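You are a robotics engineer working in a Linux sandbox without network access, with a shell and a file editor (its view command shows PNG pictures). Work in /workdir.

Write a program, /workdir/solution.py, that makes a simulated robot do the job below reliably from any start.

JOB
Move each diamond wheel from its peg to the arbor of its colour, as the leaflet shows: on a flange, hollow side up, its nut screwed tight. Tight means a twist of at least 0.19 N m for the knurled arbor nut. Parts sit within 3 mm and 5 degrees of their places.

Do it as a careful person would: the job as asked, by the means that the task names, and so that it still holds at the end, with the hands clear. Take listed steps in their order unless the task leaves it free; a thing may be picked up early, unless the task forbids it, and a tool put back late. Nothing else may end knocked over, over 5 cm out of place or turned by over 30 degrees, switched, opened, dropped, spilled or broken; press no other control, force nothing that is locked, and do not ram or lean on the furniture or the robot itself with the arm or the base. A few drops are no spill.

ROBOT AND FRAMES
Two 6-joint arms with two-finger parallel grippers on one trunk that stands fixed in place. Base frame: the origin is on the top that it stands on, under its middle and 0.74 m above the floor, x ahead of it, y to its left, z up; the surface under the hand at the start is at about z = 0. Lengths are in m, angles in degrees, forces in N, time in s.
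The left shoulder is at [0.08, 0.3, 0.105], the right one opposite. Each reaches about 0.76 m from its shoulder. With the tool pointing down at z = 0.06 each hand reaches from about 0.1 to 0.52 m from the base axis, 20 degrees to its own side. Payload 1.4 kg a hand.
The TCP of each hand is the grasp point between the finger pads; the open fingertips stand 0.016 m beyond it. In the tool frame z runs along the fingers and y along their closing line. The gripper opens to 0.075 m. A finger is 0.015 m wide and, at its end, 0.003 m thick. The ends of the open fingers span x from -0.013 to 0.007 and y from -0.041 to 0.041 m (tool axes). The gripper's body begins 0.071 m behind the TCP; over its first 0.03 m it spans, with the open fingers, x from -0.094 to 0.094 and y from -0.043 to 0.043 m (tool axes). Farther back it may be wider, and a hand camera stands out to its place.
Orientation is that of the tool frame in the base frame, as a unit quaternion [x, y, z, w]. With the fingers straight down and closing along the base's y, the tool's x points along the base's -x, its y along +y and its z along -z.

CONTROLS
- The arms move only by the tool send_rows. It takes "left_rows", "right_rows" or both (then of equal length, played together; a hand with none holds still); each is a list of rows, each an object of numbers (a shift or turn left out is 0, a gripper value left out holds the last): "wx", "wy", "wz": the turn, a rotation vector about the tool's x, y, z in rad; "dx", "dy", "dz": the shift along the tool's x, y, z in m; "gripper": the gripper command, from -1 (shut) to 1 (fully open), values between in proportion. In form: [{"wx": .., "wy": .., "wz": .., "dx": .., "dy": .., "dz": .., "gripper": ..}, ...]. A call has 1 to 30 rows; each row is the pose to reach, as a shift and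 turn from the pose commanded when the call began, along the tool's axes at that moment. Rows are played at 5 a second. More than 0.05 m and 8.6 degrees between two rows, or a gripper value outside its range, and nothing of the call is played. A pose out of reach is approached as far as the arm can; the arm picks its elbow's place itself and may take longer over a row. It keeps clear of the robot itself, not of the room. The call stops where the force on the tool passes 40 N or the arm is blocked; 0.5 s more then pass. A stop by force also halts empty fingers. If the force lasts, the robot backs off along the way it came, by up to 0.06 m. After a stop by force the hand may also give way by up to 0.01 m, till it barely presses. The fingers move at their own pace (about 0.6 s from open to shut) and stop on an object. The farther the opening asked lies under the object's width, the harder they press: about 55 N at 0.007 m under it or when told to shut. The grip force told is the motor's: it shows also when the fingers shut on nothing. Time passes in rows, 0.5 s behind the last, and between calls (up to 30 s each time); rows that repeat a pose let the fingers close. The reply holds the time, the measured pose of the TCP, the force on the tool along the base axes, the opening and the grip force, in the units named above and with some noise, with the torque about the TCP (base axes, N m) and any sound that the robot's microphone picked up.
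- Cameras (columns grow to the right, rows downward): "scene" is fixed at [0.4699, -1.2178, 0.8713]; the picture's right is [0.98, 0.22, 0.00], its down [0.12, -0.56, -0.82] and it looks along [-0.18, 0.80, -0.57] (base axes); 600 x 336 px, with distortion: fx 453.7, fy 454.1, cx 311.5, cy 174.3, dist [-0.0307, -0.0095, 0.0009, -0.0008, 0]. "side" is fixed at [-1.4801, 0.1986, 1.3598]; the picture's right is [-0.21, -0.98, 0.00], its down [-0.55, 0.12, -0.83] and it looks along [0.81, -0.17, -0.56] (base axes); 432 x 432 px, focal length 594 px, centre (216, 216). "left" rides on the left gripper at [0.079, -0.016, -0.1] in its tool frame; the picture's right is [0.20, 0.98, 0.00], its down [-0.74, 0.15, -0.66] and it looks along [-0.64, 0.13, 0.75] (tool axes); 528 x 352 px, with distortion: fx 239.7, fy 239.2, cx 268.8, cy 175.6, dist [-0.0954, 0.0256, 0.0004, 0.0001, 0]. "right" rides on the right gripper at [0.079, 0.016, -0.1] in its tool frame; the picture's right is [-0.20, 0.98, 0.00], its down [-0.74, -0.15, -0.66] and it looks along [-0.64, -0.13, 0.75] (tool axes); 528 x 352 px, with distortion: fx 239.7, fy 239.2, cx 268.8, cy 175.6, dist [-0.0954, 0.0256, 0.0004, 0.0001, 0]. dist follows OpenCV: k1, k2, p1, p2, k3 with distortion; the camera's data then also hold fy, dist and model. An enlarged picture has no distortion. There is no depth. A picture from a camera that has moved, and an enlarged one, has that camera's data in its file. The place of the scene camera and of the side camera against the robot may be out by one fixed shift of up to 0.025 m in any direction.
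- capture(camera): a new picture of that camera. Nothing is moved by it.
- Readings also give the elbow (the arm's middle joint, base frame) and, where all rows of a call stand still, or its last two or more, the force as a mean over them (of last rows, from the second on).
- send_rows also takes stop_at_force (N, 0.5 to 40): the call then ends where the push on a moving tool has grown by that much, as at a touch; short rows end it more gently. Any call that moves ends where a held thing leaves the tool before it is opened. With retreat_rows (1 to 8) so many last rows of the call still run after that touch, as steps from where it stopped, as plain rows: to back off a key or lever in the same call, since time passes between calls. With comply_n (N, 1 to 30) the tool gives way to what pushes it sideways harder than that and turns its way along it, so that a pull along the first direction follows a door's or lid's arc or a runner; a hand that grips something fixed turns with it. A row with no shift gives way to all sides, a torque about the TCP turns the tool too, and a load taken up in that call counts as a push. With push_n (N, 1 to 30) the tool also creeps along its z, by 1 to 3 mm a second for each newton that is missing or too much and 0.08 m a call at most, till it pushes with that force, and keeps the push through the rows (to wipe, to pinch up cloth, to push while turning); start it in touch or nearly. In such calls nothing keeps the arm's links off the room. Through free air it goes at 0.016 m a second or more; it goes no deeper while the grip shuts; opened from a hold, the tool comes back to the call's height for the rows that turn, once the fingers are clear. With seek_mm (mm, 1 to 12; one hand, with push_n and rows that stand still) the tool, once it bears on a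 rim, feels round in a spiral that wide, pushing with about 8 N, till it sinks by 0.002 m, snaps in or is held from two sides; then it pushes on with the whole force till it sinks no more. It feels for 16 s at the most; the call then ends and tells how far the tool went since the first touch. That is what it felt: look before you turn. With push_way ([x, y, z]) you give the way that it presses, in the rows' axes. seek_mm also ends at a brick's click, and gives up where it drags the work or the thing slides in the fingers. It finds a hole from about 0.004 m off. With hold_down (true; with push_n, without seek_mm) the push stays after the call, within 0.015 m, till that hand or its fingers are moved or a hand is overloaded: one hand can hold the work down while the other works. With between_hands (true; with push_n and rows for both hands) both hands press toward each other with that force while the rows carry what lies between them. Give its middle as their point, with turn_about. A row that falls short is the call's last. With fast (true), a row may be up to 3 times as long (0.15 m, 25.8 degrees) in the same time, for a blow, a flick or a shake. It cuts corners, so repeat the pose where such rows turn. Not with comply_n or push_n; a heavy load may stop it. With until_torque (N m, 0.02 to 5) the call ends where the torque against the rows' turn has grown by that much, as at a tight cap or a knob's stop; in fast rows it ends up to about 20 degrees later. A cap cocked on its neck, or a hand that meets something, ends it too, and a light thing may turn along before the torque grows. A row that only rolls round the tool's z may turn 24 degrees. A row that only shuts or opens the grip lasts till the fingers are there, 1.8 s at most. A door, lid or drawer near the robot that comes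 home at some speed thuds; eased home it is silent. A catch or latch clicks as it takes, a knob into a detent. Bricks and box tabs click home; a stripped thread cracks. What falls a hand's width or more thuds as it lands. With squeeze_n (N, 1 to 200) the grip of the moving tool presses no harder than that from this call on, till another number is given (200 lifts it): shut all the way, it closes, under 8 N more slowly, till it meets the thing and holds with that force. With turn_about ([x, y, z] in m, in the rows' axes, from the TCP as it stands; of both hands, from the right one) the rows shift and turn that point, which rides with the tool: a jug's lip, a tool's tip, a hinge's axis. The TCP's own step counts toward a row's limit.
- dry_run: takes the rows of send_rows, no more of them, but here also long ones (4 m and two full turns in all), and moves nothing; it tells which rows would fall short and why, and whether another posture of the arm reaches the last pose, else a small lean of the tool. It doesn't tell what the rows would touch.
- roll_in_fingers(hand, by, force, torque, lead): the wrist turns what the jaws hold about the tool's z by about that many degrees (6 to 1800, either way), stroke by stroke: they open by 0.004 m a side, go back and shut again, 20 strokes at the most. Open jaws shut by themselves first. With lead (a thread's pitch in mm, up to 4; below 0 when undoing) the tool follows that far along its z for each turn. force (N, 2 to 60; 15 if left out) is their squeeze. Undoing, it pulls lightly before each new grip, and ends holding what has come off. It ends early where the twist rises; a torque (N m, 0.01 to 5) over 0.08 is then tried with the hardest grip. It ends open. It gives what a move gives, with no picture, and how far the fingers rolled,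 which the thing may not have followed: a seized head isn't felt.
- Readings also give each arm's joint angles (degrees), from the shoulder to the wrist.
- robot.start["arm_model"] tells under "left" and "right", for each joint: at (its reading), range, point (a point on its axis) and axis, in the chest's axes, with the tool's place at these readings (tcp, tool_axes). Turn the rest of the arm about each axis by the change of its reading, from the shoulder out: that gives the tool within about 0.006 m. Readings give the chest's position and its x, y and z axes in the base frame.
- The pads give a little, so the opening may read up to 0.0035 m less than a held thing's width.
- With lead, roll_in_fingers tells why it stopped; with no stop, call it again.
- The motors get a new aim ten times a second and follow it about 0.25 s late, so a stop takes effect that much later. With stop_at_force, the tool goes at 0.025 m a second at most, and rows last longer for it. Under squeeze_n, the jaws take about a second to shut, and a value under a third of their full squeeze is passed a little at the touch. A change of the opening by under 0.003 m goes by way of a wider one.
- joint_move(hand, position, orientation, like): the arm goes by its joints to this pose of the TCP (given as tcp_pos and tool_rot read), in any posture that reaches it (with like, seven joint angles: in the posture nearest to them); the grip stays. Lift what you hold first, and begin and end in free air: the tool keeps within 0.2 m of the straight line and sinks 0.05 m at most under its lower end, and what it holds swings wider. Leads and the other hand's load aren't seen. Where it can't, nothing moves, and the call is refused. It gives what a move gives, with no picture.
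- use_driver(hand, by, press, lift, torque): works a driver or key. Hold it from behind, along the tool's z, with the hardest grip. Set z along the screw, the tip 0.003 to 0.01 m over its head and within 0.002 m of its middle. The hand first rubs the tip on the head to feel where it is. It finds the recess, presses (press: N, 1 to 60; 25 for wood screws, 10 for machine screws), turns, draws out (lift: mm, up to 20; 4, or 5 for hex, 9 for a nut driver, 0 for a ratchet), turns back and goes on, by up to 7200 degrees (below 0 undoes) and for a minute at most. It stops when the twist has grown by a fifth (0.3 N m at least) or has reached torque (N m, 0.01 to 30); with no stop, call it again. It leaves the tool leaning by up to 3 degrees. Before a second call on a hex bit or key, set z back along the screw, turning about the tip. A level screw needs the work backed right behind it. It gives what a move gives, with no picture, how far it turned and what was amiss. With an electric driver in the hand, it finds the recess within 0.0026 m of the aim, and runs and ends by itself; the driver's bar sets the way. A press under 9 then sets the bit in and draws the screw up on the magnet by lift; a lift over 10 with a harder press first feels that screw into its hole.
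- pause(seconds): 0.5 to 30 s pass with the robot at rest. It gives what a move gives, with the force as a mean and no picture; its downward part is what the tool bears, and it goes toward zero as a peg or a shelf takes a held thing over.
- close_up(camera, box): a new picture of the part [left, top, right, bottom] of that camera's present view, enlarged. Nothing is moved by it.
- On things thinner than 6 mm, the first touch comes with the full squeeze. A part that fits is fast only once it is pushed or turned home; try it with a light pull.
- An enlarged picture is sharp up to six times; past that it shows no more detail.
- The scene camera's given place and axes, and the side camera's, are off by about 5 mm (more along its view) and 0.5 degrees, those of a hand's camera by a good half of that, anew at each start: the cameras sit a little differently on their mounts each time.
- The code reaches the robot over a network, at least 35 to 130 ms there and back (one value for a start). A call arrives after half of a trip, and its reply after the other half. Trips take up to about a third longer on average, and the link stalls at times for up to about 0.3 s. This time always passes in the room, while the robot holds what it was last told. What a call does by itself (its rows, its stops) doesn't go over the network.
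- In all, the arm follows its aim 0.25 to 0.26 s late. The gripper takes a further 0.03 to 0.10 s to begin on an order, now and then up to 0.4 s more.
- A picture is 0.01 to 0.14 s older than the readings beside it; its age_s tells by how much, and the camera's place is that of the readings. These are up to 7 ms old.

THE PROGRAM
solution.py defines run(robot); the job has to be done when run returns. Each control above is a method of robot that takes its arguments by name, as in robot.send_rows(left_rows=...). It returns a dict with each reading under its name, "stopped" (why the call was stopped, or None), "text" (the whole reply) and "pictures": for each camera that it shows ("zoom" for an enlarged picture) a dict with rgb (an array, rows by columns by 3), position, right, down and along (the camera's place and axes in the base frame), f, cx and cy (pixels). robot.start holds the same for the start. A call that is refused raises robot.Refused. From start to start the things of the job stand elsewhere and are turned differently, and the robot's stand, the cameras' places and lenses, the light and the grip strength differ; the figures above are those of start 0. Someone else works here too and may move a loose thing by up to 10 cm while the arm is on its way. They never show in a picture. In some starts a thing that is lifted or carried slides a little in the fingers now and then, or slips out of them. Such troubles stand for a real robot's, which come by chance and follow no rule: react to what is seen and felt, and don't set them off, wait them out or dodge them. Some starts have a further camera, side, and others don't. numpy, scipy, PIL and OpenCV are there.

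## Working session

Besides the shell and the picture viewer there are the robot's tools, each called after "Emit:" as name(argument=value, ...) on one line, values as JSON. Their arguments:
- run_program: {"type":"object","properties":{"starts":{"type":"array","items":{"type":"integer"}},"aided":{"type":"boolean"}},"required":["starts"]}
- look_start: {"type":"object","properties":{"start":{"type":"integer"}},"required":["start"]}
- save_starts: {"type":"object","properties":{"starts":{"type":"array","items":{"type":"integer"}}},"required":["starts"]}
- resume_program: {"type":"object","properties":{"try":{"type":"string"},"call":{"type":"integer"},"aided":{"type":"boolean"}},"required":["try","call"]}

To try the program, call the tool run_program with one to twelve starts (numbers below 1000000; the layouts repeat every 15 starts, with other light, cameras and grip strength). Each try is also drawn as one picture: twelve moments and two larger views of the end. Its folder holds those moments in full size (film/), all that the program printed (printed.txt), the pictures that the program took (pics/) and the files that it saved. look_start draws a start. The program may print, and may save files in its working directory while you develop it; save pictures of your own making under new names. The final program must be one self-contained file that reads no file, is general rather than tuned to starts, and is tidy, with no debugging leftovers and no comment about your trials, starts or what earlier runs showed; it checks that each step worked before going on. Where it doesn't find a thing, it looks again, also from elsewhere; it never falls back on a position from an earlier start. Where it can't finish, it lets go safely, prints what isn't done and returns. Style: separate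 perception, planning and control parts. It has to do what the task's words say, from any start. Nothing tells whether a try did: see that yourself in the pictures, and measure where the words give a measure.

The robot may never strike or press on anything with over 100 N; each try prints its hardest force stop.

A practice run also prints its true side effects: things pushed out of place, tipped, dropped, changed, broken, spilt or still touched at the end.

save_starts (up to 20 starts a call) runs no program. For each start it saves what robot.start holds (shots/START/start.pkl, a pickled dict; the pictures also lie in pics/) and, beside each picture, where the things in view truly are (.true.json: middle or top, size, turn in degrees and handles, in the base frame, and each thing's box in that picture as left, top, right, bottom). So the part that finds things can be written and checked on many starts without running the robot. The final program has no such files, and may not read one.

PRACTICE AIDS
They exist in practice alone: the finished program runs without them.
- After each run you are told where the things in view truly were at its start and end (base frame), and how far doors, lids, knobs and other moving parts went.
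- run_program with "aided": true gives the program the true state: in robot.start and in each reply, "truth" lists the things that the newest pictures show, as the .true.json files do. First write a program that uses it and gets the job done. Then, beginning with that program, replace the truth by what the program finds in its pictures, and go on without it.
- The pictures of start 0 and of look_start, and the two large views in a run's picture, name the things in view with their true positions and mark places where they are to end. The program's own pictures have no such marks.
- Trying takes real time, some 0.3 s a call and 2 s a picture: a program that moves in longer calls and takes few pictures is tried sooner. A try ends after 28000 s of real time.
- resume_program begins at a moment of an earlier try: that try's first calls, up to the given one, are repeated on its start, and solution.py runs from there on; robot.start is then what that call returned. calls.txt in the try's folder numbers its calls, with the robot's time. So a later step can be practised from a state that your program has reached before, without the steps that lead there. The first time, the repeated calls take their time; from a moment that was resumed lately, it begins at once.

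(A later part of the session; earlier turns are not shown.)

```bash
cd /workdir; W=170 ./lg 025_start85 400 450 "route|jaws|trim| mv |STEP|SEARCH|=="; python - <<'P'
import cv2,numpy as np
R='/workdir/runs/025_start85/o/'
a=[cv2.imread(R+n) for n in ('0427_measure.jpg','0452_measure.jpg')]
cv2.imwrite('/workdir/v/a.png',np.vstack(a))
P
```

```text
#400 t711  ident nut [346. 28. 22.] 0.57 (([332.6, 14.5, 27.1]), (93.23)) true-seen [26.6 24.7 1.2] tilt 159 yaw 164.0 1.5s
#400 t711  examined 0.63
#401 t711  ident nut [172. -58. 22.] 0.48 (([150.9, -33.1, 26.6]), (66.75)) true-seen [-14.8 51.8 36.8] tilt 0 yaw -118.0 1.4s
#404 t723  look r True [0.32 0.14 0.08] [ 0.4 -1.5 -3.3] 0.3s
#405 t723  ident nut [372. 40. 22.] 0.65 (([368.8, 54. , 47.4]), (122.23)) true-seen [10.2 17.4 -8.7] tilt 159 yaw 164.0 0.9s
#405 t723  examined 0.75
#405 t723 PLAN nut [368.8 54. 47.4] -> green arbor ('right', (7.65), (-110.0), (62.0), ([ -6., 53., 44., 63., 13., -34.]), ([ 200., -178., 19.])) 4.9s
#410 t735  look r False [0. 0. 0.] [0. 0. 0.] 0.3s
#410 t735  ident nut [366. 35.6 35.7] 0.62 (([345.7, 22.8, 53.4]), (108.83)) true-seen [ 16.7 14.7 -19.3] tilt 159 yaw 164.0 0.9s
#410 t735  LOSE nut [368.8 54. 47.4] measure true-seen [10.2 17.4 -8.7] tilt 159 yaw 164.0
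#410 t735 MEASURE nut False 0.62 [368.8 54. 47.4] moved [0. 0. 0.] lean 122.23 seat None true-seen [10.2 17.4 -8.7] tilt 159 yaw 164.0
#411 t735  look r False [0. 0. 0.] [0. 0. 0.] 0.3s
#412 t735  ident nut [400. 84. 22.] 0.56 (([346. , 22.5, 52. ]), (106.32)) true-seen [ 16.3 14.6 -18.8] tilt 159 yaw 164.0 1.4s
#412 t735  examined 0.58
#413 t735  ident nut [376. 50. 22.] 0.56 (([351.5, 19.4, 53.4]), (108.28)) true-seen [ 13.7 16. -19.5] tilt 159 yaw 164.0 1.0s
#413 t735  examined 0.58
#416 t743  look r True [-0.04 -0.1 -0.01] [ 0.2 -0.2 0.1] 0.2s
#417 t743  ident nut [358. 54. 22.] 0.48 (([374.5, 53.8, 0. ]), (0.0)) true-seen [ 1.7 -0.7 5. ] tilt 159 yaw 164.0 1.1s
#418 t743  ident nut [180. 192. 22.] 0.36 (([178.7, 179.2, 35.3]), (114.65)) true-seen [ -30.5 -188.2 45.9] tilt 0 yaw -118.0 1.4s
#421 t750  look r True [-0.19 0.07 -0.26] [-0.6 -0.8 0.4] 0.2s
#422 t750  ident nut [362. 40. 22.] 0.69 (([375.7, 58.2, 42.7]), (111.76)) true-seen [12.8 11.2 -7.5] tilt 159 yaw 164.0 1.2s
#422 t750  examined 0.78
#422 t750 PLAN nut [375.7 58.2 42.7] -> green arbor ('right', (5.85), (90.0), (66.0), ([-16., 48., 49., 63., -1., 66.]), ([ 191. , -120.9, 19. ])) 5.0s
#427 t762  look r False [0. 0. 0.] [0. 0. 0.] 0.3s
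#427 t762  ident nut [363.4 41.9 34.5] 0.53 (([371.6, 57.5, -0. ]), (0.0)) true-seen [ 4.6 -4.4 5. ] tilt 159 yaw 164.0 1.1s
#427 t762  LOSE nut [375.7 58.2 42.7] measure true-seen [12.8 11.2 -7.5] tilt 159 yaw 164.0
#427 t762 MEASURE nut False 0.5 [375.7 58.2 42.7] moved [0. 0. 0.] lean 111.76 seat None true-seen [12.8 11.2 -7.5] tilt 159 yaw 164.0
#428 t762  look r False [0. 0. 0.] [0. 0. 0.] 0.3s
#429 t762  ident nut [392. 50. 22.] 0.5 (([371.7, 56.4, -0. ]), (0.0)) true-seen [ 4.5 -3.3 5. ] tilt 159 yaw 164.0 1.5s
#430 t762  ident nut [354. 56. 22.] 0.56 (([372.6, 56.4, -0. ]), (0.0)) true-seen [ 3.6 -3.3 5. ] tilt 159 yaw 164.0 1.3s
#433 t772  look r True [-0.03 -0.01 -0.17] [ 0.7 -0.5 0.2] 0.2s
#434 t772  ident nut [358. 54. 22.] 0.51 (([382.8, 54.2, 0. ]), (0.0)) true-seen [-6.6 -1.2 5. ] tilt 159 yaw 164.0 1.2s
#435 t772  ident nut [416. 54. 22.] 0.62 (([379.5, 55.5, 39.2]), (72.52)) true-seen [ 17.6 -2.3 -18.8] tilt 159 yaw 164.0 1.3s
#435 t772  examined 0.66
#435 t772 PLAN nut [379.5 55.5 39.2] -> green arbor ('right', (2.51), (-20.0), (62.0), ([ 1., 30., 89., 23., 35., 33.]), ([-130., 0., 55.])) 0.2s
#440 t780  look r False [0. 0. 0.] [0. 0. 0.] 0.3s
#440 t780  ident nut [358.6 55.4 45.8] 0.45 (([346.2, 63. , 70.6]), (173.3)) true-seen [ 32.3 -8.8 -21.8] tilt 159 yaw 164.0 1.2s
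#440 t780  LOSE nut [379.5 55.5 39.2] measure true-seen [ 17.6 -2.3 -18.8] tilt 159 yaw 164.0
#440 t780 MEASURE nut False 0.45 [379.5 55.5 39.2] moved [0. 0. 0.] lean 72.52 seat None true-seen [ 17.6 -2.3 -18.8] tilt 159 yaw 164.0
#441 t780  look r False [0. 0. 0.] [0. 0. 0.] 0.3s
#442 t780  ident nut [360. 54. 22.] 0.56 (([331.2, 57.4, 21.4]), (65.16)) true-seen [25.1 -2.7 -3.6] tilt 159 yaw 164.0 1.4s
#442 t780  examined 0.64
#442 t780 PLAN nut [331.2 57.4 21.4] -> green arbor ('right', (6.28), (110.0), (62.0), ([-2., 37., 76., 34., 29., 37.]), ([ 200., -178., 19.])) 5.9s
#447 t794  look r False [0. 0. 0.] [0. 0. 0.] 0.3s
#447 t794  ident nut [351.1 55.8 30.6] 0.62 (([351.7, 60.4, 50.9]), (162.48)) true-seen [18.4 -4.8 -2.9] tilt 159 yaw 164.0 1.4s
#447 t794 MEASURE nut True 0.62 [340.6 58. 18.5] moved [ 9.4 0.6 -2.9] lean 61.76 seat None true-seen [16.3 -3.3 -1.9] tilt 159 yaw 164.0
#447 t794 PLAN nut [340.6 58. 18.5] -> green arbor ('right', (7.84), (110.0), (62.0), ([-2., 37., 79., 29., 32., 36.]), ([ 200., -178., 19.])) 5.5s
```

View /workdir/v/a.png

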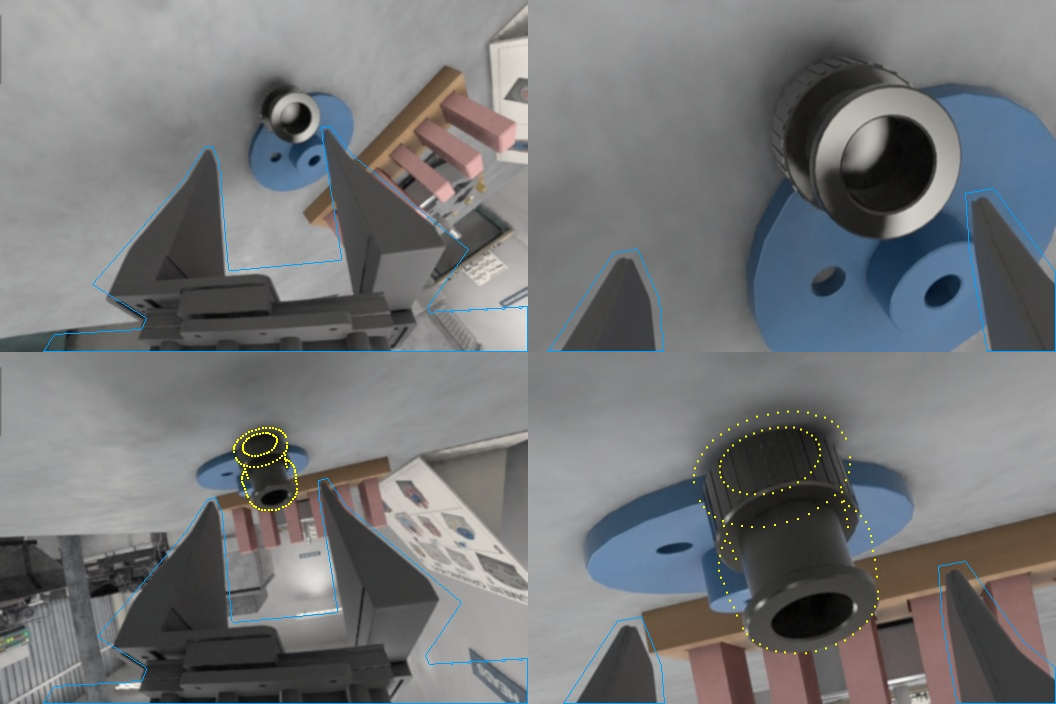

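```bash
cd /workdir; cat src/45_eyes.py; cat src/35_search.py
```

```text
# ---------------------------------------------------------------- perception: looking

Match = namedtuple("Match", "likeness pose")
MET, SURE, PLAIN = 0.48, 0.63, 0.77  # likeness: enough for an expected thing, for a new one, and beyond doubt
LOOSE = spread((0.3 * DEG, 0.3 * DEG, 0), (8 * MM, 8 * MM, 0.3 * MM))
SEATED = spread((0.3 * DEG, 0.3 * DEG, 0), (0.8 * MM, 0.8 * MM, 0.3 * MM))
THREADED = spread((DEG, DEG, 0), (0.5 * MM, 0.5 * MM, 3 * MM))
ASKEW = spread(8 * DEG, 5 * MM)


def is_seen(fit, body, least=0.42):
    return fit.count[body] >= 20 and fit.support[body] >= least


def zoom_box(view, points):
    """A part of a view, of the same proportions, that holds points of the camera's frame."""
    pixels = np.clip(view.project(points), 0, view.size)
    low, high = pixels.min(0), pixels.max(0)
    size = view.size * np.clip(((high - low) / view.size).max(), 1 / 5, 0.7)
    corner = np.clip((low + high - size) / 2, 0, view.size - size)
    return np.r_[corner, corner + size].astype(int).tolist()


def ball_round(centre, radius):
    return centre + radius * np.vstack([np.roll(circle(8), k, 1) for k in range(3)])


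def well_shown(camera, points):
    """Which points a hand's camera sees steeply enough, and clear of its gripper."""
    seen = local(camera, points)
    x, y, z = seen.T
    return (abs(x) < 0.9 * z) & (y > -0.6 * z) & (y < -0.1 * z) & (length(seen) < 2.2 * camera[2, 3])


class Eyes:
    """Takes pictures, and keeps the room and the arms' calibrations true to them."""

    def __init__(self, robot, room, arms):
        self.robot, self.room, self.arms = robot, room, arms

    def enlarge(self, name, shot, points):
        """The shot with an enlargement round some points of the room."""
        whole = shot.views[0]
        box = zoom_box(whole, local(shot.camera, points))
        view = View(self.robot.close_up(camera=name, box=box)["pictures"]["zoom"], whole.balance)
        for blocker in whole.blockers:
            view.block(blocker)
        return shot._replace(views=[whole, view])

    def capture(self, name, camera, cov):
        view = View(self.robot.capture(camera=name)["pictures"][name])
        for arm in self.arms:
            centres, radii = arm.balls()
            for centre, radius in list(zip(centres, radii))[:6 if arm.name == name else None]:
                view.block(local(camera, ball_round(centre, radius)))
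        return Shot([view], camera, cov)

    def look(self, arm, focus=None):
        """A shot from a hand, with its camera set right by the fixtures and seated parts in it."""
        shot = self.capture(arm.name, *arm.model.expect(arm.reading, arm.sense))
        for hull in gripper_hulls(arm.opening):
            shot.views[0].block(local(arm.model.lens(), hull))
        if focus is not None:
            shot = self.enlarge(arm.name, shot, focus)
        arm.model.latest = np.eye(4)
        arm.track_load()
        bodies, marks = self.room.bodies(), self.room.marks()
        doubt = np.sqrt(np.trace(shot.cov[3:, 3:]) + 0.2 ** 2 * np.trace(shot.cov[:3, :3]))
        camera, unsure = shot.camera, doubt > 5 * MM
        if unsure and not arm.load:
            camera = align_by_paint(shot.views[0], camera, shot.cov, bodies)
        for reach in (np.clip(3 * doubt, 3 * MM, 7 * MM), 10 * MM):
            fit = fit_scene(shot.views, camera, 4 * shot.cov, bodies, reach, marks)
            seen = [body for body in marks if is_seen(fit, body)]
            if sum(body.colour is not None for body in seen) > unsure:
                fit = fit_scene(shot.views, fit.camera, 4 * shot.cov, bodies, 1.5 * MM, seen)
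                arm.model.learn(arm.reading, arm.sense, fit.evidence)
                arm.track_load()
                return Shot(shot.views, fit.camera, fit.camera_cov)
        return shot

    def study_fingers(self, arm):
        """Learn from the fingertips' outlines how the camera sits on the gripper."""
        whole = View(self.robot.capture(camera=arm.name)["pictures"][arm.name])
        shot = Shot([whole], *arm.model.expect(None, None))
        shot = self.enlarge(arm.name, shot, ball_round(0 * UP, arm.opening / 2 + 0.02))
        fingers = Body("fingers", finger_shape(arm.opening), shift())
        fit = fit_scene(shot.views, shot.camera, shot.cov + spread(0, MM), [fingers], 6 * MM)
        if is_seen(fit, fingers, 0.65):
            arm.model.learn(None, None, fit.evidence)
        return is_seen(fit, fingers, 0.65)

    def best_fit(self, shot, part, guesses, cov, reach=4 * MM):
        """The likeness (0 to 1) and pose of the best fit of one part, from guesses at its pose."""
        trial = Body(part.kind, part.shape, None, part.colour, cov)
        trial.held = part.held
        others = [body for body in self.room.bodies() if body is not part]
        best = Match(0, part.pose)
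        for trial.pose in guesses:
            fit = fit_scene(shot.views, shot.camera, spread(0, 0), others + [trial], reach, [trial])
            support = fit.support[trial] * min(fit.count[trial] / 40, 1)
            likeness = np.sqrt(support * outline_share(shot, part, fit.poses[trial], others))
            if likeness > best.likeness + 0.03:
                best = Match(likeness, fit.poses[trial])
            if likeness > PLAIN:
                break
        return best

    def measure(self, arm, part):
        """Look closely at a part where it is believed to lie. Tells whether it is there."""
        shot = self.look(arm, ball_round(part.middle, part.shape.radius + 0.022))
        sway = np.sqrt(np.diag(shot.cov[3:, 3:] + 0.15 ** 2 * shot.cov[:3, :3]))
        guesses = [part.pose] + slide_match(shot, part, [part.pose], 20 * MM)
        match = self.best_fit(shot, part, guesses, part.cov + spread(0, sway))
        if match.likeness < (MET if part.seat else PLAIN):
            fresh = self.identify(shot, part, part.middle)
            match = fresh if fresh.likeness > max(SURE, match.likeness + 0.08) else match
        if match.likeness >= MET:
            self.room.place(part, match.pose)
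        else:
            self.room.lose(part)
        self.review(shot, part)
        return match.likeness >= MET

    def review(self, shot, measured=None):
        """Miss the loose parts that a hand's camera should show plainly, and does not."""
        shot, eye = shot._replace(views=shot.views[:1]), shot.camera[:3, 3]
        for part in [part for part in self.room.parts if not (part.seat or part.held or part is measured)]:
            rim = part.middle + circle(8) * 0.025
            if well_shown(shot.camera, rim).all() and self.room.in_sight(rim, eye, [part]).all():
                guesses = [part.pose] + slide_match(shot, part, [part.pose], 10 * MM)
                if self.best_fit(shot, part, guesses, part.cov).likeness < 0.8 * MET:
                    self.room.lose(part)

    def measure_load(self, arm, focus=()):
        """See how the held part sits in the fingers. Tells whether it was seen."""
        part, hold = arm.load
        arm.track_load()
        shot = self.look(arm, np.vstack([ball_round(part.middle, part.shape.radius + 0.012), *focus]))
        tool = shot.camera @ inverse(arm.model.lens())
        axes = np.kron(np.eye(2), tool[:3, :3])
        cov = axes @ spread(np.array((1.5, 3, 1.5)) * DEG, np.array((5, 1.5, 5)) * MM) @ axes.T
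        match = self.best_fit(shot, part, [tool @ hold], cov, 5 * MM)
        if match.likeness < PLAIN:
            slips = [hinge(1, turn * DEG, (x * MM, 0, z * MM)) for turn in (0, 15, -15)
                     for x, z in ((0, 6), (7, 2), (-7, 2), (0, -4), (0, 12))]
            slipped = self.best_fit(shot, part, [tool @ slip @ hold for slip in slips], cov, 5 * MM)
            match = slipped if slipped.likeness > match.likeness + 0.12 else match
        if match.likeness >= MET:
            part.pose, arm.load = match.pose, (part, inverse(tool) @ match.pose)
        return match.likeness >= MET

    def identify(self, shot, part, spot):
        """The match of a part that shows at a spot: upright on the bench or, once it has been handled, anyhow."""
        eye, half = shot.camera[:3, 3], part.shape.height / 2
        frames = slide_match(shot, part, [shift(*self.room.footing(part, spot, eye))], 30 * MM)
        level = self.best_fit(shot, part, frames, spread(0, (5 * MM, 5 * MM, 0)))
        if level.likeness > PLAIN or part.pose is None:
            return level
        frames = [shift(*spot) @ turn @ shift(z=-half) for turn in [shift()] + resting_turns(part)]
        frames = slide_match(shot, part, self.room.settle(part, frames, eye), 20 * MM)[:5]
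        along = np.r_[0, 0, 0, unit(spot - eye)] * 4.9 * MM
        for _ in range(2):
            askew = self.best_fit(shot, part, self.room.settle(part, frames, eye), ASKEW - np.outer(along, along))
            frames = [askew.pose]
        if part.kind == "flange" and unit(local(askew.pose, eye))[2] < 0.45:         # edge on, it is like any corner
            if askew.likeness < PLAIN or self.room.distance(carry(askew.pose, FLANGE.skin), [part]).min() < 0.02:
                return level
        return askew if askew.likeness > level.likeness + 0.08 else level

    def overlook(self, name):
        """Look for the missing parts in enlarged quarters of a fixed camera's view of the bench."""
        room = self.room
        shot = self.capture(name, *room.cameras[name])
        for xs, ys in itertools.product(((-0.5, 0), (-0.05, 0.45)), ((-0.3, 0.05), (0, 0.38))):
            if room.missing:
                shot = self.enlarge(name, shot, list(itertools.product(xs, ys, (0, 0.05))))
                fit = fit_scene(shot.views, shot.camera, 4 * shot.cov, room.bodies(), 4 * MM, room.marks())
                self.search(name, shot._replace(camera=fit.camera))

    def search(self, name, shot):
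        """Look for the missing parts in a shot: on the arbors and pegs, then wherever one may show."""
        room, spots, eye = self.room, {}, shot.camera[:3, 3]
        if name != "side" and any(part.pose is not None for part in room.missing):
            leaflet = find_leaflet([shot], room.leaflet.pose, (0.03, 0.04, 12 * DEG))
            room.leaflet.pose = room.leaflet.pose if leaflet is None else leaflet
        for part in list(room.missing):
            match = self.find_seated(shot, part)
            if str(part) not in spots:
                likely = np.reshape(likely_spots(shot, part), (-1, 3))
                spots[str(part)] = list(likely[room.could_show(part, likely, eye)][:4])
            while match.likeness < SURE and spots[str(part)]:
                spot = spots[str(part)].pop(0)
                if room.could_show(part, spot[None], eye)[0]:
                    match = self.examine(name, shot, part, spot)
            if match.likeness >= SURE:
                room.place(part, match.pose)

    def find_seated(self, shot, part):
        """The match of a missing part on an arbor or peg: square on it or, failing that, cocked."""
        seats = self.room.seats_near(part)
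        square = self.best_fit(shot, part, seats, THREADED if part.kind == "nut" else SEATED)
        if square.likeness > PLAIN:
            return square
        cocked = [nudge(seat, np.r_[axis * 12 * DEG, 3 * MM * UP]) for seat in seats for axis in circle(6)
                  if length((seat[:3, 3] - part.at)[:2]) < 0.02]
        askew = self.best_fit(shot, part, cocked, spread(5 * DEG, 2 * MM))
        return askew if askew.likeness > square.likeness + 0.08 else square

    def examine(self, name, shot, part, spot):
        """The match at a spot, less where the part could not be or has been missed before."""
        shot = self.enlarge(name, shot, ball_round(spot, part.shape.radius + 0.025))
        likeness, frame = self.identify(shot, part, spot)
        if likeness < MET:
            return Match(0, frame)
        middle = carry(frame, UP * part.shape.height / 2)
        likeness *= not self.room.in_trunk(middle)
        likeness *= self.room.distance(carry(frame, part.shape.skin), [self.room.leaflet]).min() > -6 * MM
        if part.kind == "nut":
            likeness *= 1.3 - 0.55 * brightness(shot, middle + 0.75 * (carry(frame, part.shape.skin) - middle))
        misses = sum(kind == part.kind and length(middle - place) < 0.015 for kind, place in self.room.missed)
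        return Match(likeness - 0.04 * np.clip(misses - 1, 0, 3), frame)

# ----------------------------------------------------------------- perception: search

Shot = namedtuple("Shot", "views camera cov")


def camera_pose(picture):
    axes = np.array([picture["right"], picture["down"], picture["along"]], float).T
    return pose(Rotation.from_matrix(axes).as_rotvec(), picture["position"])


def level_grid(low, high, z, step):
    x, y = np.meshgrid(np.arange(low[0], high[0], step), np.arange(low[1], high[1], step))
    return np.dstack([x, y, np.full(x.shape, z)])


def peaks_of(score, least, apart, most):
    """Rows and columns of the highest local maxima."""
    score = score.astype(np.float32)
    cells = np.argwhere((score > least) & (score >= cv2.dilate(score, np.ones((apart, apart), np.uint8))))
    return [tuple(cell) for cell in cells[np.argsort(-score[tuple(cells.T)])][:most]]


def find_plate(views, cameras):
    """The plate's rough pose in the robot's frame, from the pattern of six patches of paint."""
    step, low = 5 * MM, np.array([-0.5, -0.95])
    sites = np.array([(i * PITCH, y, 0) for y in (0, PEG_ROW) for i in (-1, 0, 1)])
    turned = sites @ np.swapaxes(hinge(2, np.arange(0, 360, 1.5) * DEG)[:, :3, :3], 1, 2)
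    maps, guesses = [], []
    for view, camera in zip(views, cameras):
        levels = []
        for z in (15 * MM, 38 * MM):
            grid = level_grid(low, (1.0, 0.95), z, step)
            seen = local(camera, grid)
            paint = sample(view.painted(), view.project(seen)) * view.shows(seen)[..., None]
            levels.append(cv2.GaussianBlur(paint.astype(np.float32), (0, 0), 4.5))
        maps.append(levels)
        for cell in peaks_of(levels[0].max(2), 0.12, 15, 12):
            guesses.extend(grid[cell] + turned - turned[:, k:k + 1] for k in range(6))
    if not guesses:
        return None
    guesses = np.vstack(guesses)[..., :2]
    origin, back = guesses[:, 1], unit(guesses[:, 4] - guesses[:, 1])
    score = np.zeros(len(guesses))
    for row in range(2):
        paint = sum(np.sqrt(sample(levels[row], (guesses[:, 3 * row:3 * row + 3] - low) / step)) for levels in maps)
        score += np.max([paint[:, range(3), order].sum(1) for order in itertools.permutations(range(3))], 0)
    score *= ((origin * back).sum(1) > -PEG_ROW / 2) & (length(origin) < 0.8)
    best = np.argmax(score)
    return hinge(2, np.arctan2(-back[best, 0], back[best, 1]), (*origin[best], 0)) if score[best] > 1.2 else None


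def paint_samples(body):
    """Points where a body's paint shows (+1) and where it does not (-1)."""
    if body.kind == "arbor":
        rings = [(22, 15, 1), (31, 15, 1), (42, 12, -1), (5, 67, -0.5)]
    else:
        rings = [(20, 8, 1), (30, 18, 1), (38, 5, 1), (38, 21, 1), (34, 28, -1), (44, 28, -0.5)]
    points = np.vstack([(circle(16) * radius + UP * z) * MM for radius, z, _ in rings])
    return carry(body.pose, points), np.repeat([sign for *_, sign in rings], 16)


def align_by_paint(view, camera, cov, bodies):
    """The likely camera pose under which the painted things cover their paint best."""
    painted = [body for body in bodies if body.colour is not None and not body.held]
    points, signs = (np.concatenate(a) for a in zip(*map(paint_samples, painted)))
    colours = np.concatenate([np.full(len(paint_samples(body)[1]), body.colour) for body in painted])
    for body in bodies:
        seen = ~body.shape.hides(local(body.pose, points), local(body.pose, camera[:3, 3]))
        points, signs, colours = points[seen], signs[seen], colours[seen]
    paint, root = view.painted(), np.linalg.cholesky(cov)
    random, mean, scatter = np.random.default_rng(0), np.zeros(6), np.eye(6) * 1.5
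    for blur in np.geomspace(5, 0.7, 12):
        tries = random.multivariate_normal(mean, scatter, 400)
        cameras = nudge(camera, tries @ root.T)
        pixels = view.project((points - cameras[:, None, :3, 3]) @ cameras[:, :3, :3])
        values = sample(cv2.GaussianBlur(paint, (0, 0), blur), pixels)[:, np.arange(len(points)), colours]
        best = tries[np.argsort(0.3 * (tries ** 2).sum(1) - values @ signs)[:40]]
        mean, scatter = best.mean(0), 1.4 * np.cov(best.T)
    return nudge(camera, root @ mean)


def colour_order(shots, y, z):
    """The colours along a row of three painted rings."""
    votes = np.zeros((3, 3))
    for shot, i in itertools.product(shots, range(3)):
        seen = local(shot.camera, circle(24) * 0.025 + ((i - 1) * PITCH, y, z))
        view = shot.views[0]
        votes[i] += view.shows(seen) @ sample(view.painted(), view.project(seen))
    return max(itertools.permutations(range(3)), key=lambda order: votes[range(3), order].sum())


def find_leaflet(shots, near, span):
    """The leaflet's pose, within a span (x, y, turn) of another, from the bright margin round its page."""
    steps = np.array((4 * MM, 4 * MM, DEG))
    places = np.array(list(itertools.product(*(range(-n, n + 1) for n in (span / steps).astype(int)))))
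    frames = near @ hinge(2, places[:, 2] * DEG, places * steps * (1, 1, 0))
    rows, score = LEAFLET.edges(None)[::2], -0.2 * np.sqrt(length(places))
    for shot in shots:
        view, relative = shot.views[0], inverse(shot.camera) @ frames
        grey = np.log(view.channels[..., GREY] + 5)
        sides = [(rows[:, :3] + s * rows[:, 6:9]) @ np.swapaxes(relative[:, :3, :3], 1, 2) + relative[:, None, :3, 3]
                 for s in (-4 * MM, 4 * MM)]
        inner, outer = (sample(grey, view.project(side)) for side in sides)
        score += (np.clip(inner - outer, -0.1, 0.25) * view.shows(sides[1], 8) * (inner > np.median(grey))).sum(1)
    return frames[np.argmax(score)] if score.max() > 2 else None


def ring_response(grey, radius):
    """How well the edges round each cell line up with a circle of that radius in cells."""
    slope = cv2.Sobel(grey, cv2.CV_32F, 1, 0) + 1j * cv2.Sobel(grey, cv2.CV_32F, 0, 1)
    field = slope ** 2 / (abs(slope) ** 2 + 14.0 ** 2)
    y, x = np.mgrid[-int(radius) - 3:int(radius) + 4, -int(radius) - 3:int(radius) + 4]
    ring = np.exp(-(np.hypot(x, y) - radius) ** 2)
    kernel = ring * np.exp(2j * np.arctan2(y, x)) / ring.sum()
    return sum(cv2.filter2D(part(field).astype(np.float32), -1, part(kernel)) for part in (np.real, np.imag))


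def likely_spots(shot, part):
    """Points on the bench where the middle of such a part may be showing, likeliest first."""
    step, view, eye = 2 * MM, shot.views[-1], shot.camera[:3, 3]
    height = part.shape.height if part.kind == "flange" else part.shape.height / 2
    grid = level_grid(BENCH_LOW, BENCH_HIGH, height, step)
    seen = local(shot.camera, grid)
    behind = (eye + (grid - eye) * eye[2] / (eye[2] - height))[..., :2]
    shown = view.shows(seen, 2) & (length(seen) < 2.8 * eye[2]) & ((behind > BENCH_LOW) & (behind < BENCH_HIGH)).all(-1)
    grey = sample(view.channels[..., GREY].copy(), np.clip(view.project(seen), 0, view.size - 1))

    def mean(values, cells):
        total, count = (cv2.blur(np.float32(a), (cells, cells)) for a in (values * shown, shown))
        return total / (count + 0.02)

    if part.kind == "flange":
        score = 0.55 * ring_response(grey, 24.7 * MM / step) + 0.45 * ring_response(grey, 11 * MM / step)
    elif part.kind == "nut":
        dark = np.clip(1 - mean(grey, 15) / (mean(grey, 61) + 1), 0, 1)
        score = dark - mean(sample(view.painted(), view.project(seen)).max(2), 15) / 2
    else:
        score = mean(sample(view.painted(), view.project(seen))[..., part.colour], 33)
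    whole = cv2.blur(np.float32(shown), (31, 31)) > 0.93
    return [grid[cell] + UP * (part.shape.height / 2 - height) for cell in peaks_of(score * whole, 0.2, 17, 30)]


def resting_turns(part):
    """The turns, other than upright, in which a fallen part may come to rest."""
    tilts = {"flange": (12, 28, 60, 88), "wheel": (8, 19, 32, 48, 68, 90, 165, 180), "nut": (20, 68, 87, 106, 180)}
    return [hinge(2, heading) @ hinge(0, tilt * DEG) for tilt in tilts[part.kind]
            for heading in np.linspace(0, 2 * np.pi, 1 + int(19 * np.sin(tilt * DEG) ** 0.6), endpoint=False)]


def edge_rises(shot, rows, slides, half):
    """How clearly each edge shows (-1 to 1, zero out of view) when shifted by each of some slides."""
    view, across = shot.views[-1], half * edge_normals(shot.camera[:3, 3], rows)
    sides = [local(shot.camera, rows[:, :3] + slides + side * across) for side in (-1, 1)]
    inner, outer = (sample(view.channels, view.project(side))[:, range(len(rows)), rows[:, 9].astype(int)]
                    for side in sides)
    rise = np.where(rows[:, 10] == EITHER, abs(inner - outer), (inner - outer) * rows[:, 10])
    return np.tanh(rise / 15) * view.shows(sides[0]) * view.shows(sides[1])


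def side_weights(shot, rows):
    """Weights for edge rows, adding up to one, under which each side of a thing counts alike."""
    across = edge_normals(shot.camera[:3, 3], rows) @ shot.camera[:3, :2]
    sides = np.round(np.arctan2(*across.T) / (45 * DEG)).astype(int) % 8
    weights = 1 / (np.bincount(sides)[sides] + 4)
    return weights / weights.sum()


def outline_rows(part, frame, eye):
    """The edge rows that part a thing from what is behind it. A nut is the darker of the two."""
    rows, _ = visible_edges(eye, [part], [frame], [0])
    behind = rows[:, :3] + 1.5 * MM * edge_normals(eye, rows) + 0.1 * unit(rows[:, :3] - eye)
    rows = rows[~part.shape.hides(local(frame, behind), local(frame, eye))]
    if part.kind == "nut":
        rows[:, 10] = LESS
    return rows


def outline_share(shot, part, frame, others):
    """How much of a part's outline shows, each side counting alike; a third may be hidden."""
    eye = shot.camera[:3, 3]
    rows = outline_rows(part, frame, eye)
    normals = edge_normals(eye, rows)
    rises = edge_rises(shot, rows, np.linspace(-MM, MM, 3)[:, None, None] * normals, 1.3 * MM).max(0)
    weights = side_weights(shot, rows)
    shown = shot.views[-1].shows(local(shot.camera, rows[:, :3]))
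    for body in others:
        shown &= ~body.shape.hides(local(body.pose, rows[:, :3]), local(body.pose, eye))
    return max(weights @ (rises * shown), 0) / max(weights @ shown, 2 / 3)


def brightness(shot, points):
    """How bright the brighter of some points show, against the picture as a whole."""
    view = shot.views[-1]
    grey = sample(view.channels, view.project(local(shot.camera, points)))[:, GREY]
    return np.percentile(grey, 80) / (np.median(view.channels[..., GREY]) + 1)


def slide_match(shot, part, frames, span):
    """Slide each pose over the level to where the part's edges show most; best first."""
    slides = level_grid((-span, -span), (span + MM, span + MM), 0, 2.5 * MM).reshape(-1, 1, 3)
    eye, found = shot.camera[:3, 3], []
    for frame in frames:
        rows = outline_rows(part, frame, eye) if part.kind == "nut" else visible_edges(eye, [part], [frame], [0])[0]
        score = edge_rises(shot, rows, slides, 1.8 * MM) @ side_weights(shot, rows)
        found.append((score.max(), shift(*slides[score.argmax(), 0]) @ frame))
    return [frame for _, frame in sorted(found, key=lambda match: -match[0])]
```

```bash
cd /workdir/dev; ls -t | head -40 | tr '\n' ' '; echo; cat c1.py; echo ----; cat c4.py; echo ---; cat ../src/50_room.py; sed -n '/^def visible_edges/,$p' ../src/30_pictures.py
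```

```text
__pycache__ lib.py wrap.py t7.py stress.py t8.py m1.py t6.py q2.py q1.py t4.py fitbody2.py e7.py t5.py e6.py c5.py log.py e5.py e4.py j5.pkl j5.py c4.py r1.py e3.py c3.py e2.py e1.py c2.py c1.py zz.py t.py j4.py t3.py e.py ldtest.py loads.pkl mkload.py sh.py dr.py oracle.py 
import sys,pickle,glob
from lib import *
from j4 import calls
np.set_printoptions(suppress=True,linewidth=200,precision=1)
run=sys.argv[1];ns=list(map(int,sys.argv[2:]))
f=[p for p in sorted(glob.glob(f'../runs/{run}/o/*_job.pkl')) if int(p.split('/')[-1][:4])>=max(ns)][0]
job=pickle.load(open(f,'rb'));arm=job.working
print(arm.name,'foot',arm.model.foot[:3,3]*1e3,'stand',job.room.stand[:3,3]*1e3)
for n,(k,kw,r) in enumerate(calls(run)):
    if n in ns:
        arm.read(r);c,rad=arm.balls();T=arm.tool
        d=job.room.distance(c)-rad;b=c[:,2]-rad
        print(n,'tcp',T[:3,3]*1e3,'z',T[:3,2]*100,'x',T[:3,0]*100,r[arm.name+'_force'],r[arm.name+'_moment'])
        for i in np.argsort(d)[:3]:print('   obst',i,local(T,c[i])*1e3,c[i]*1e3,round(d[i]*1e3,1))
        for i in list(np.argsort(b)[:1])+[46+np.argmin(b[46:]),np.argmin(b[:10])]:print('   bench',i,local(T,c[i])*1e3,round(b[i]*1e3,1))
    if n>max(ns):break
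----
import sys
from j4 import calls
run=sys.argv[1];a,b=map(int,sys.argv[2:4])
for n,(k,kw,r) in enumerate(calls(run)):
    if a<=n<=b and 'right_force' in r:print(n,k,r['right_joint angles'],r['right_force'],r['right_moment'],r['right_tcp_pos'])
    if n>b:break
---

# ------------------------------------------------------------------ planning: the room

# Boxes (middle, half size): the arbor plate, the feed rack, and the neighbouring workplace.
BLOCKS = np.array([[(0, 0, 0), (0.2, 0.055, 0.012)], [(0, PEG_ROW, 0), (0.2, 0.04, 0.008)],
                   [(0.44, 0.03, 0), (0.06, 0.06, 0.027)], [(0.9, 0.1, 0), (0.4, 0.17, 0.095)],
                   [(0.9, 0.36, 0), (0.39, 0.14, 0.28)]])
# Rods (end, end, radius) in the robot's left half: the pole on its base, and an arm's foot and column.
TRUNK = [((0, 0, 0), (0, 0, 0.022), 0.05), ((0.018, 0, 0.06), (-0.2, 0, 0.6), 0.02),
         ((0.06, 0.227, 0.028), (0.06, 0.373, 0.028), 0.044), ((0.06, 0.3, 0.08), (0.06, 0.3, 0.11), 0.058)]


def rod_distance(points, a, b, radius):
    along = np.clip((points - a) @ (b - a) / ((b - a) @ (b - a)), 0, 1)
    return length(points - a - along[..., None] * (b - a)) - radius


def trunk_distance(points):
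    """How far points of the robot's frame are from its trunk."""
    mirrored = np.where((False, True, False), abs(points), points)
    return np.min([rod_distance(mirrored, np.array(a), np.array(b), radius) for a, b, radius in TRUNK], 0)


class Room:
    """What is known of the fixtures, the parts and all else that is in the way."""

    def __init__(self, stand):
        self.stand = stand           # the pose of the robot's base frame
        self.arbors = [Body("arbor", ARBOR, shift(i * PITCH)) for i in (-1, 0, 1)]
        self.pegs = [Body("peg", PEG, shift(i * PITCH, PEG_ROW)) for i in (-1, 0, 1)]
        self.fixtures = self.arbors + self.pegs + [Body("plate", PLATES, shift())]
        self.leaflet = Body("leaflet", LEAFLET, shift(y=0.33))
        self.parts, self.missing = [], []
        self.missed = []             # where parts were looked for in vain: kind and middle
        self.cameras = {}            # the fixed ones: pose and covariance

    def bodies(self):
        return self.fixtures + self.parts

    def marks(self):
        """The things whose places are sure enough to find a camera by."""
        return self.fixtures + [part for part in self.parts if part.seat and part.kind != "nut"]

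    def all_of(self, kind):
        return [part for part in self.parts if part.kind == kind]

    def on(self, arbor, kind):
        return next((part for part in self.all_of(kind) if part.seat is arbor), None)

    def post_in(self, part):
        """The arbor or peg that goes through a part's bore."""
        return next((post for post in self.arbors + self.pegs if length((part.at - post.at)[:2]) < 5 * MM), None)

    def place(self, part, frame):
        """Note where a part was seen, and whether it sits there as it should."""
        part.pose, part.held, part.seat = frame, False, None
        if part in self.missing:
            self.missing.remove(part)
            self.parts.append(part)
        post, level = self.post_in(part), lean(frame) < 4 * DEG
        above = part.at[2] - (PEG_SEAT if post in self.pegs else SEATS[part.kind])
        if post and level and -2.5 * MM < above < (8 if part.kind == "nut" else 2.5) * MM:
            if post in self.pegs or (part.colour in (None, post.colour) and not self.on(post, part.kind)):
                part.seat = post
        part.cov = (THREADED if part.kind == "nut" else SEATED) if part.seat else LOOSE if level else ASKEW

    def lose(self, part):
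        part.held, part.seat = False, None
        self.parts.remove(part)
        self.missing.append(part)
        self.missed.append((part.kind, part.middle))

    def seats_near(self, part):
        """Poses of a missing part on the free arbors and pegs near where it was last."""
        height = THREAD_TOP if part.kind == "nut" else SEATS[part.kind]
        seats = [shift(z=height) @ arbor.pose for arbor in self.arbors if not self.on(arbor, part.kind)]
        seats += [shift(z=PEG_SEAT) @ peg.pose for peg in self.pegs if not self.on(peg, "wheel")]
        return [seat for seat in seats if part.pose is not None and length((seat[:3, 3] - part.at)[:2]) < 0.1]

    def distance(self, points, ignore=()):
        """How far points are from the nearest thing that stands on the bench."""
        best = WALL_Y - points[..., 1]
        for middle, half in BLOCKS:
            best = np.minimum(best, corner_distance(abs(points - middle) - half))
        if self.leaflet not in ignore:
            inside = local(self.leaflet.pose, points)
            beyond = np.concatenate([abs(inside) - LEAFLET_SIZE, local(LEAFLET_FACE, inside)[..., 2:]], -1)
            best = np.minimum(best, beyond.max(-1) - 3 * MM)
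        low = points[..., 2] < 0.15
        nearest, points = best[low], points[low]
        for body in self.arbors + self.pegs + self.parts:
            near = (abs(points[:, :2] - body.at[:2]) < 0.1).all(1)
            if near.any() and not body.held and body not in ignore:
                nearest[near] = np.minimum(nearest[near], body.shape.distance(local(body.pose, points[near])))
        best[low] = nearest
        return best

    def space(self, points, ignore=()):
        """How far points are from the nearest thing, the robot's trunk included."""
        return np.minimum(self.distance(points, ignore), trunk_distance(local(self.stand, points)))

    def in_trunk(self, points):
        """Which points are surely inside the trunk, whose rods are stouter than it is."""
        return trunk_distance(local(self.stand, points)) < -12 * MM

    def settle(self, part, frames, eye):
        """Poses of a part, each slid along its line of sight to the lowest place where it can rest."""
        frames = np.array(frames)
        skins = part.shape.skin @ np.swapaxes(frames[:, :3, :3], 1, 2) + frames[:, None, :3, 3]
        rays = eye - skins.mean(1)
        lifts = np.r_[0:14, 14:72:4][:, None] * MM
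        slides = (lifts - skins[..., 2].min(1))[..., None] * rays / rays[:, 2:]
        overlap = np.maximum(-self.distance(skins + slides[:, :, None], [part, self.leaflet]), 0).max(-1)
        core = (skins.mean(1) + slides)[:, :, None] + circle(5) * 0.7 * part.shape.radius
        hidden = self.covered(core.reshape(-1, 3), eye, [part]).reshape(core.shape[:3]).sum(-1) > 3
        frames[:, :3, 3] += slides[np.argmin(overlap + 0.1 * lifts + 10 * MM * hidden, 0), range(len(frames))]
        return frames

    def footing(self, part, middle, eye):
        """Where an upright part stands, on the bench, the plate or the rack, if its middle shows at a point."""
        half, ray = part.shape.height / 2, (middle - eye) / (eye[2] - middle[2])
        feet = [eye + ray * (eye[2] - half - z) - UP * half for z in (*BLOCKS[:2, 1, 2], 0)]
        return next((foot for foot, (at, size) in zip(feet, BLOCKS[:2]) if (abs(foot - at) < size)[:2].all()), feet[-1])

    def covered(self, points, eye, ignore=()):
        """Which points a fixture or a part hides from the eye."""
        return np.any([body.shape.hides(local(body.pose, points), local(body.pose, eye), 3 * MM)
                       for body in self.bodies() if body not in ignore], 0)

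    def in_sight(self, points, eye, ignore=()):
        """Which points no known thing hides from the eye."""
        steps = np.linspace(0.02, 0.6, 20)[:, None, None]
        rays = points + np.minimum(steps, length(eye - points)[:, None]) * unit(eye - points)
        free = (self.distance(rays, self.bodies()) > 0) & ~self.in_trunk(rays)
        return free.all(0) & ~self.covered(points, eye, ignore)

    def could_show(self, part, middles, eye):
        """At which points a missing part could show: on the free bench or, once it has been seen, on things."""
        tops = middles + UP * part.shape.height / 2
        if part.pose is None:
            free = (self.distance(tops, self.fixtures) > 2 * MM) & self.in_sight(tops, eye, self.fixtures)
        else:
            free = self.in_sight(tops, eye, self.bodies())
        for body in self.arbors + self.pegs + self.parts:
            axis = carry(body.pose, np.linspace(0, UP * body.shape.height, 5))
            aside = length(np.cross(axis[:, None] - eye, unit(middles - eye)))
            free &= aside[2] > 0.025 if str(body) == str(part) else aside.min(0) > 8 * MM
        return free
def visible_edges(eye, bodies, poses, wanted):
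    """Edge rows of the wanted bodies that nothing known hides, and each row's body."""
    rows, owners = [np.zeros((0, 11))], []
    for i in wanted:
        edges = turned_rows(poses[i], bodies[i].shape.edges(local(poses[i], eye)))
        edges[edges[:, 9] == OWN, 9] = bodies[i].colour
        rows.append(edges)
        owners += [i] * len(edges)
    rows, owners = np.vstack(rows), np.array(owners, int)
    rays, seen = unit(rows[:, :3] - eye), np.ones(len(rows), bool)
    for i, (body, frame) in enumerate(zip(bodies, poses)):
        middle = carry(frame, UP * body.shape.height / 2) - eye
        near = middle @ middle - (rays @ middle) ** 2 < body.shape.radius ** 2 + (0.6 * body.shape.height) ** 2
        if near.any():
            grow = np.where(owners[near] == i, -0.6 * MM, 2 * MM) if body.held else -0.6 * MM
            seen[near] &= ~body.shape.hides(local(frame, rows[near, :3]), local(frame, eye), grow)
    return rows[seen], owners[seen]


def edge_normals(eye, rows):
    """The direction across each edge as the eye sees it, pointing out of its body."""
    normals = unit(np.cross(rows[:, :3] - eye, rows[:, 3:6]))
    return normals * np.where((normals * rows[:, 6:9]).sum(1) < 0, -1, 1)[:, None]


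def find_marks(views, camera, rows, owners, reach, least_pixels=2.0):
    """For each edge sample, the nearest strong edge across it, in the sharpest view of it."""
    points, normals = rows[:, :3], edge_normals(camera[:3, 3], rows)
    seen, across = local(camera, points), normals @ camera[:3, :3]
    offset, strength, pixel = np.zeros((3, len(rows)))
    steps = np.linspace(-1, 1, 25)
    for view in views[::-1]:
        pick = np.flatnonzero((pixel == 0) & view.shows(seen, 6))
        if not len(pick):
            continue
        middle = view.project(seen[pick])
        way = (view.project(seen[pick] + across[pick] * MM) - middle) / MM
        pixel[pick] = 1 / length(way)
        window = np.maximum(reach, least_pixels * pixel[pick])[:, None]
        half = np.maximum(window / 12, 0.9 * pixel[pick, None])
        each, channel, sense = np.arange(len(pick)), rows[pick, 9].astype(int), rows[pick, 10:]
        places = [middle[:, None] + (window * steps + s * half)[..., None] * way[:, None] for s in (-1, 1)]
        inner, outer = (sample(view.channels, np.clip(p, 2, view.size - 3))[each, :, channel] for p in places)
        rise = np.where(sense == EITHER, abs(inner - outer), (inner - outer) * sense)
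        peaks = (rise[:, 1:-1] >= rise[:, :-2]) & (rise[:, 1:-1] > rise[:, 2:])
        best = np.argmax(peaks * rise[:, 1:-1] * np.exp(-1.2 * steps[1:-1] ** 2), 1)
        before, top, after = (rise[each, best + k] for k in range(3))
        finer = np.clip(0.5 * (before - after) / np.minimum(before - 2 * top + after, -1e-6), -1, 1)
        offset[pick] = window[:, 0] * (steps[best + 1] + finer / 12)
        strength[pick] = peaks[each, best] * np.maximum(top, 0) ** 2 / (top ** 2 + 4.0 ** 2)
    used = pixel > 0
    return Marks(*(a[used] for a in (owners, points, normals, offset, strength, pixel)))


def fit_scene(views, camera, camera_cov, bodies, reach, only=None):
    """Move the camera and the loose bodies until their edges lie on those of the pictures.

    Both keep to their priors. Held bodies ride with the camera. The evidence is what the
    edges alone say about the camera; support is each body's share of edges that were met.
    """
    wanted = [i for i, body in enumerate(bodies) if only is None or body in only]
    free = [i for i in wanted if bodies[i].cov is not None]
    size = 6 + 6 * len(free)
    prior, moved = np.zeros((size, size)), np.zeros(size)
    for k, cov in enumerate([camera_cov] + [bodies[i].cov for i in free]):
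        prior[6 * k:6 * k + 6, 6 * k:6 * k + 6] = inverse(cov)
    first_camera, poses = camera, [body.pose for body in bodies]
    rounds = 3 + int(np.log(max(reach / MM, 1)) / np.log(1.45))
    for window in np.maximum(reach / 1.45 ** np.arange(rounds), MM):
        marks = find_marks(views, camera, *visible_edges(camera[:3, 3], bodies, poses, wanted), window)
        slope = np.zeros((len(marks.owner), size))
        standing = ~np.array([body.held for body in bodies])[marks.owner]
        slope[standing, :6] = -np.c_[np.cross(marks.point - camera[:3, 3], marks.normal), marks.normal][standing]
        for k, i in enumerate(free, 1):
            own = marks.owner == i
            lever = marks.point[own] - poses[i][:3, 3]
            slope[own, 6 * k:6 * k + 6] = np.c_[np.cross(lever, marks.normal[own]), marks.normal[own]]
        noise = np.hypot(0.8 * marks.pixel, 0.3 * MM + 0.2 * window)
        scale = np.maximum(window / 3.5, 0.5 * marks.pixel)
        step = np.zeros(size)
        for slack in (3, 1.5, 1, 1):
            weight = marks.strength / noise ** 2 / (1 + ((marks.offset - slope @ step) / (slack * scale)) ** 2)
            information = slope.T * weight @ slope
            step = np.linalg.solve(information + prior, slope.T @ (weight * marks.offset) - prior @ moved)
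        moved += step
        camera = nudge(first_camera, moved[:6])
        poses = [body.pose for body in bodies]
        for k, i in enumerate(free, 1):
            poses[i] = nudge(poses[i], moved[6 * k:6 * k + 6])
        poses = [camera @ inverse(first_camera) @ p if body.held else p for body, p in zip(bodies, poses)]
    cov = inverse(information + prior)
    evidence = Evidence(camera, inverse(cov[:6, :6]) - prior[:6, :6], prior[:6, :6] @ moved[:6])
    marks = find_marks(views, camera, *visible_edges(camera[:3, 3], bodies, poses, wanted), 3 * MM, 3.5)
    met = marks.strength * (abs(marks.offset) < np.maximum(0.8 * MM, 0.9 * marks.pixel))
    count = np.bincount(marks.owner, minlength=len(bodies))
    support = np.bincount(marks.owner, met, len(bodies)) / np.maximum(count, 1)
    return Fit(camera, cov[:6, :6], *(dict(zip(bodies, each)) for each in (poses, support, count)), evidence)
```

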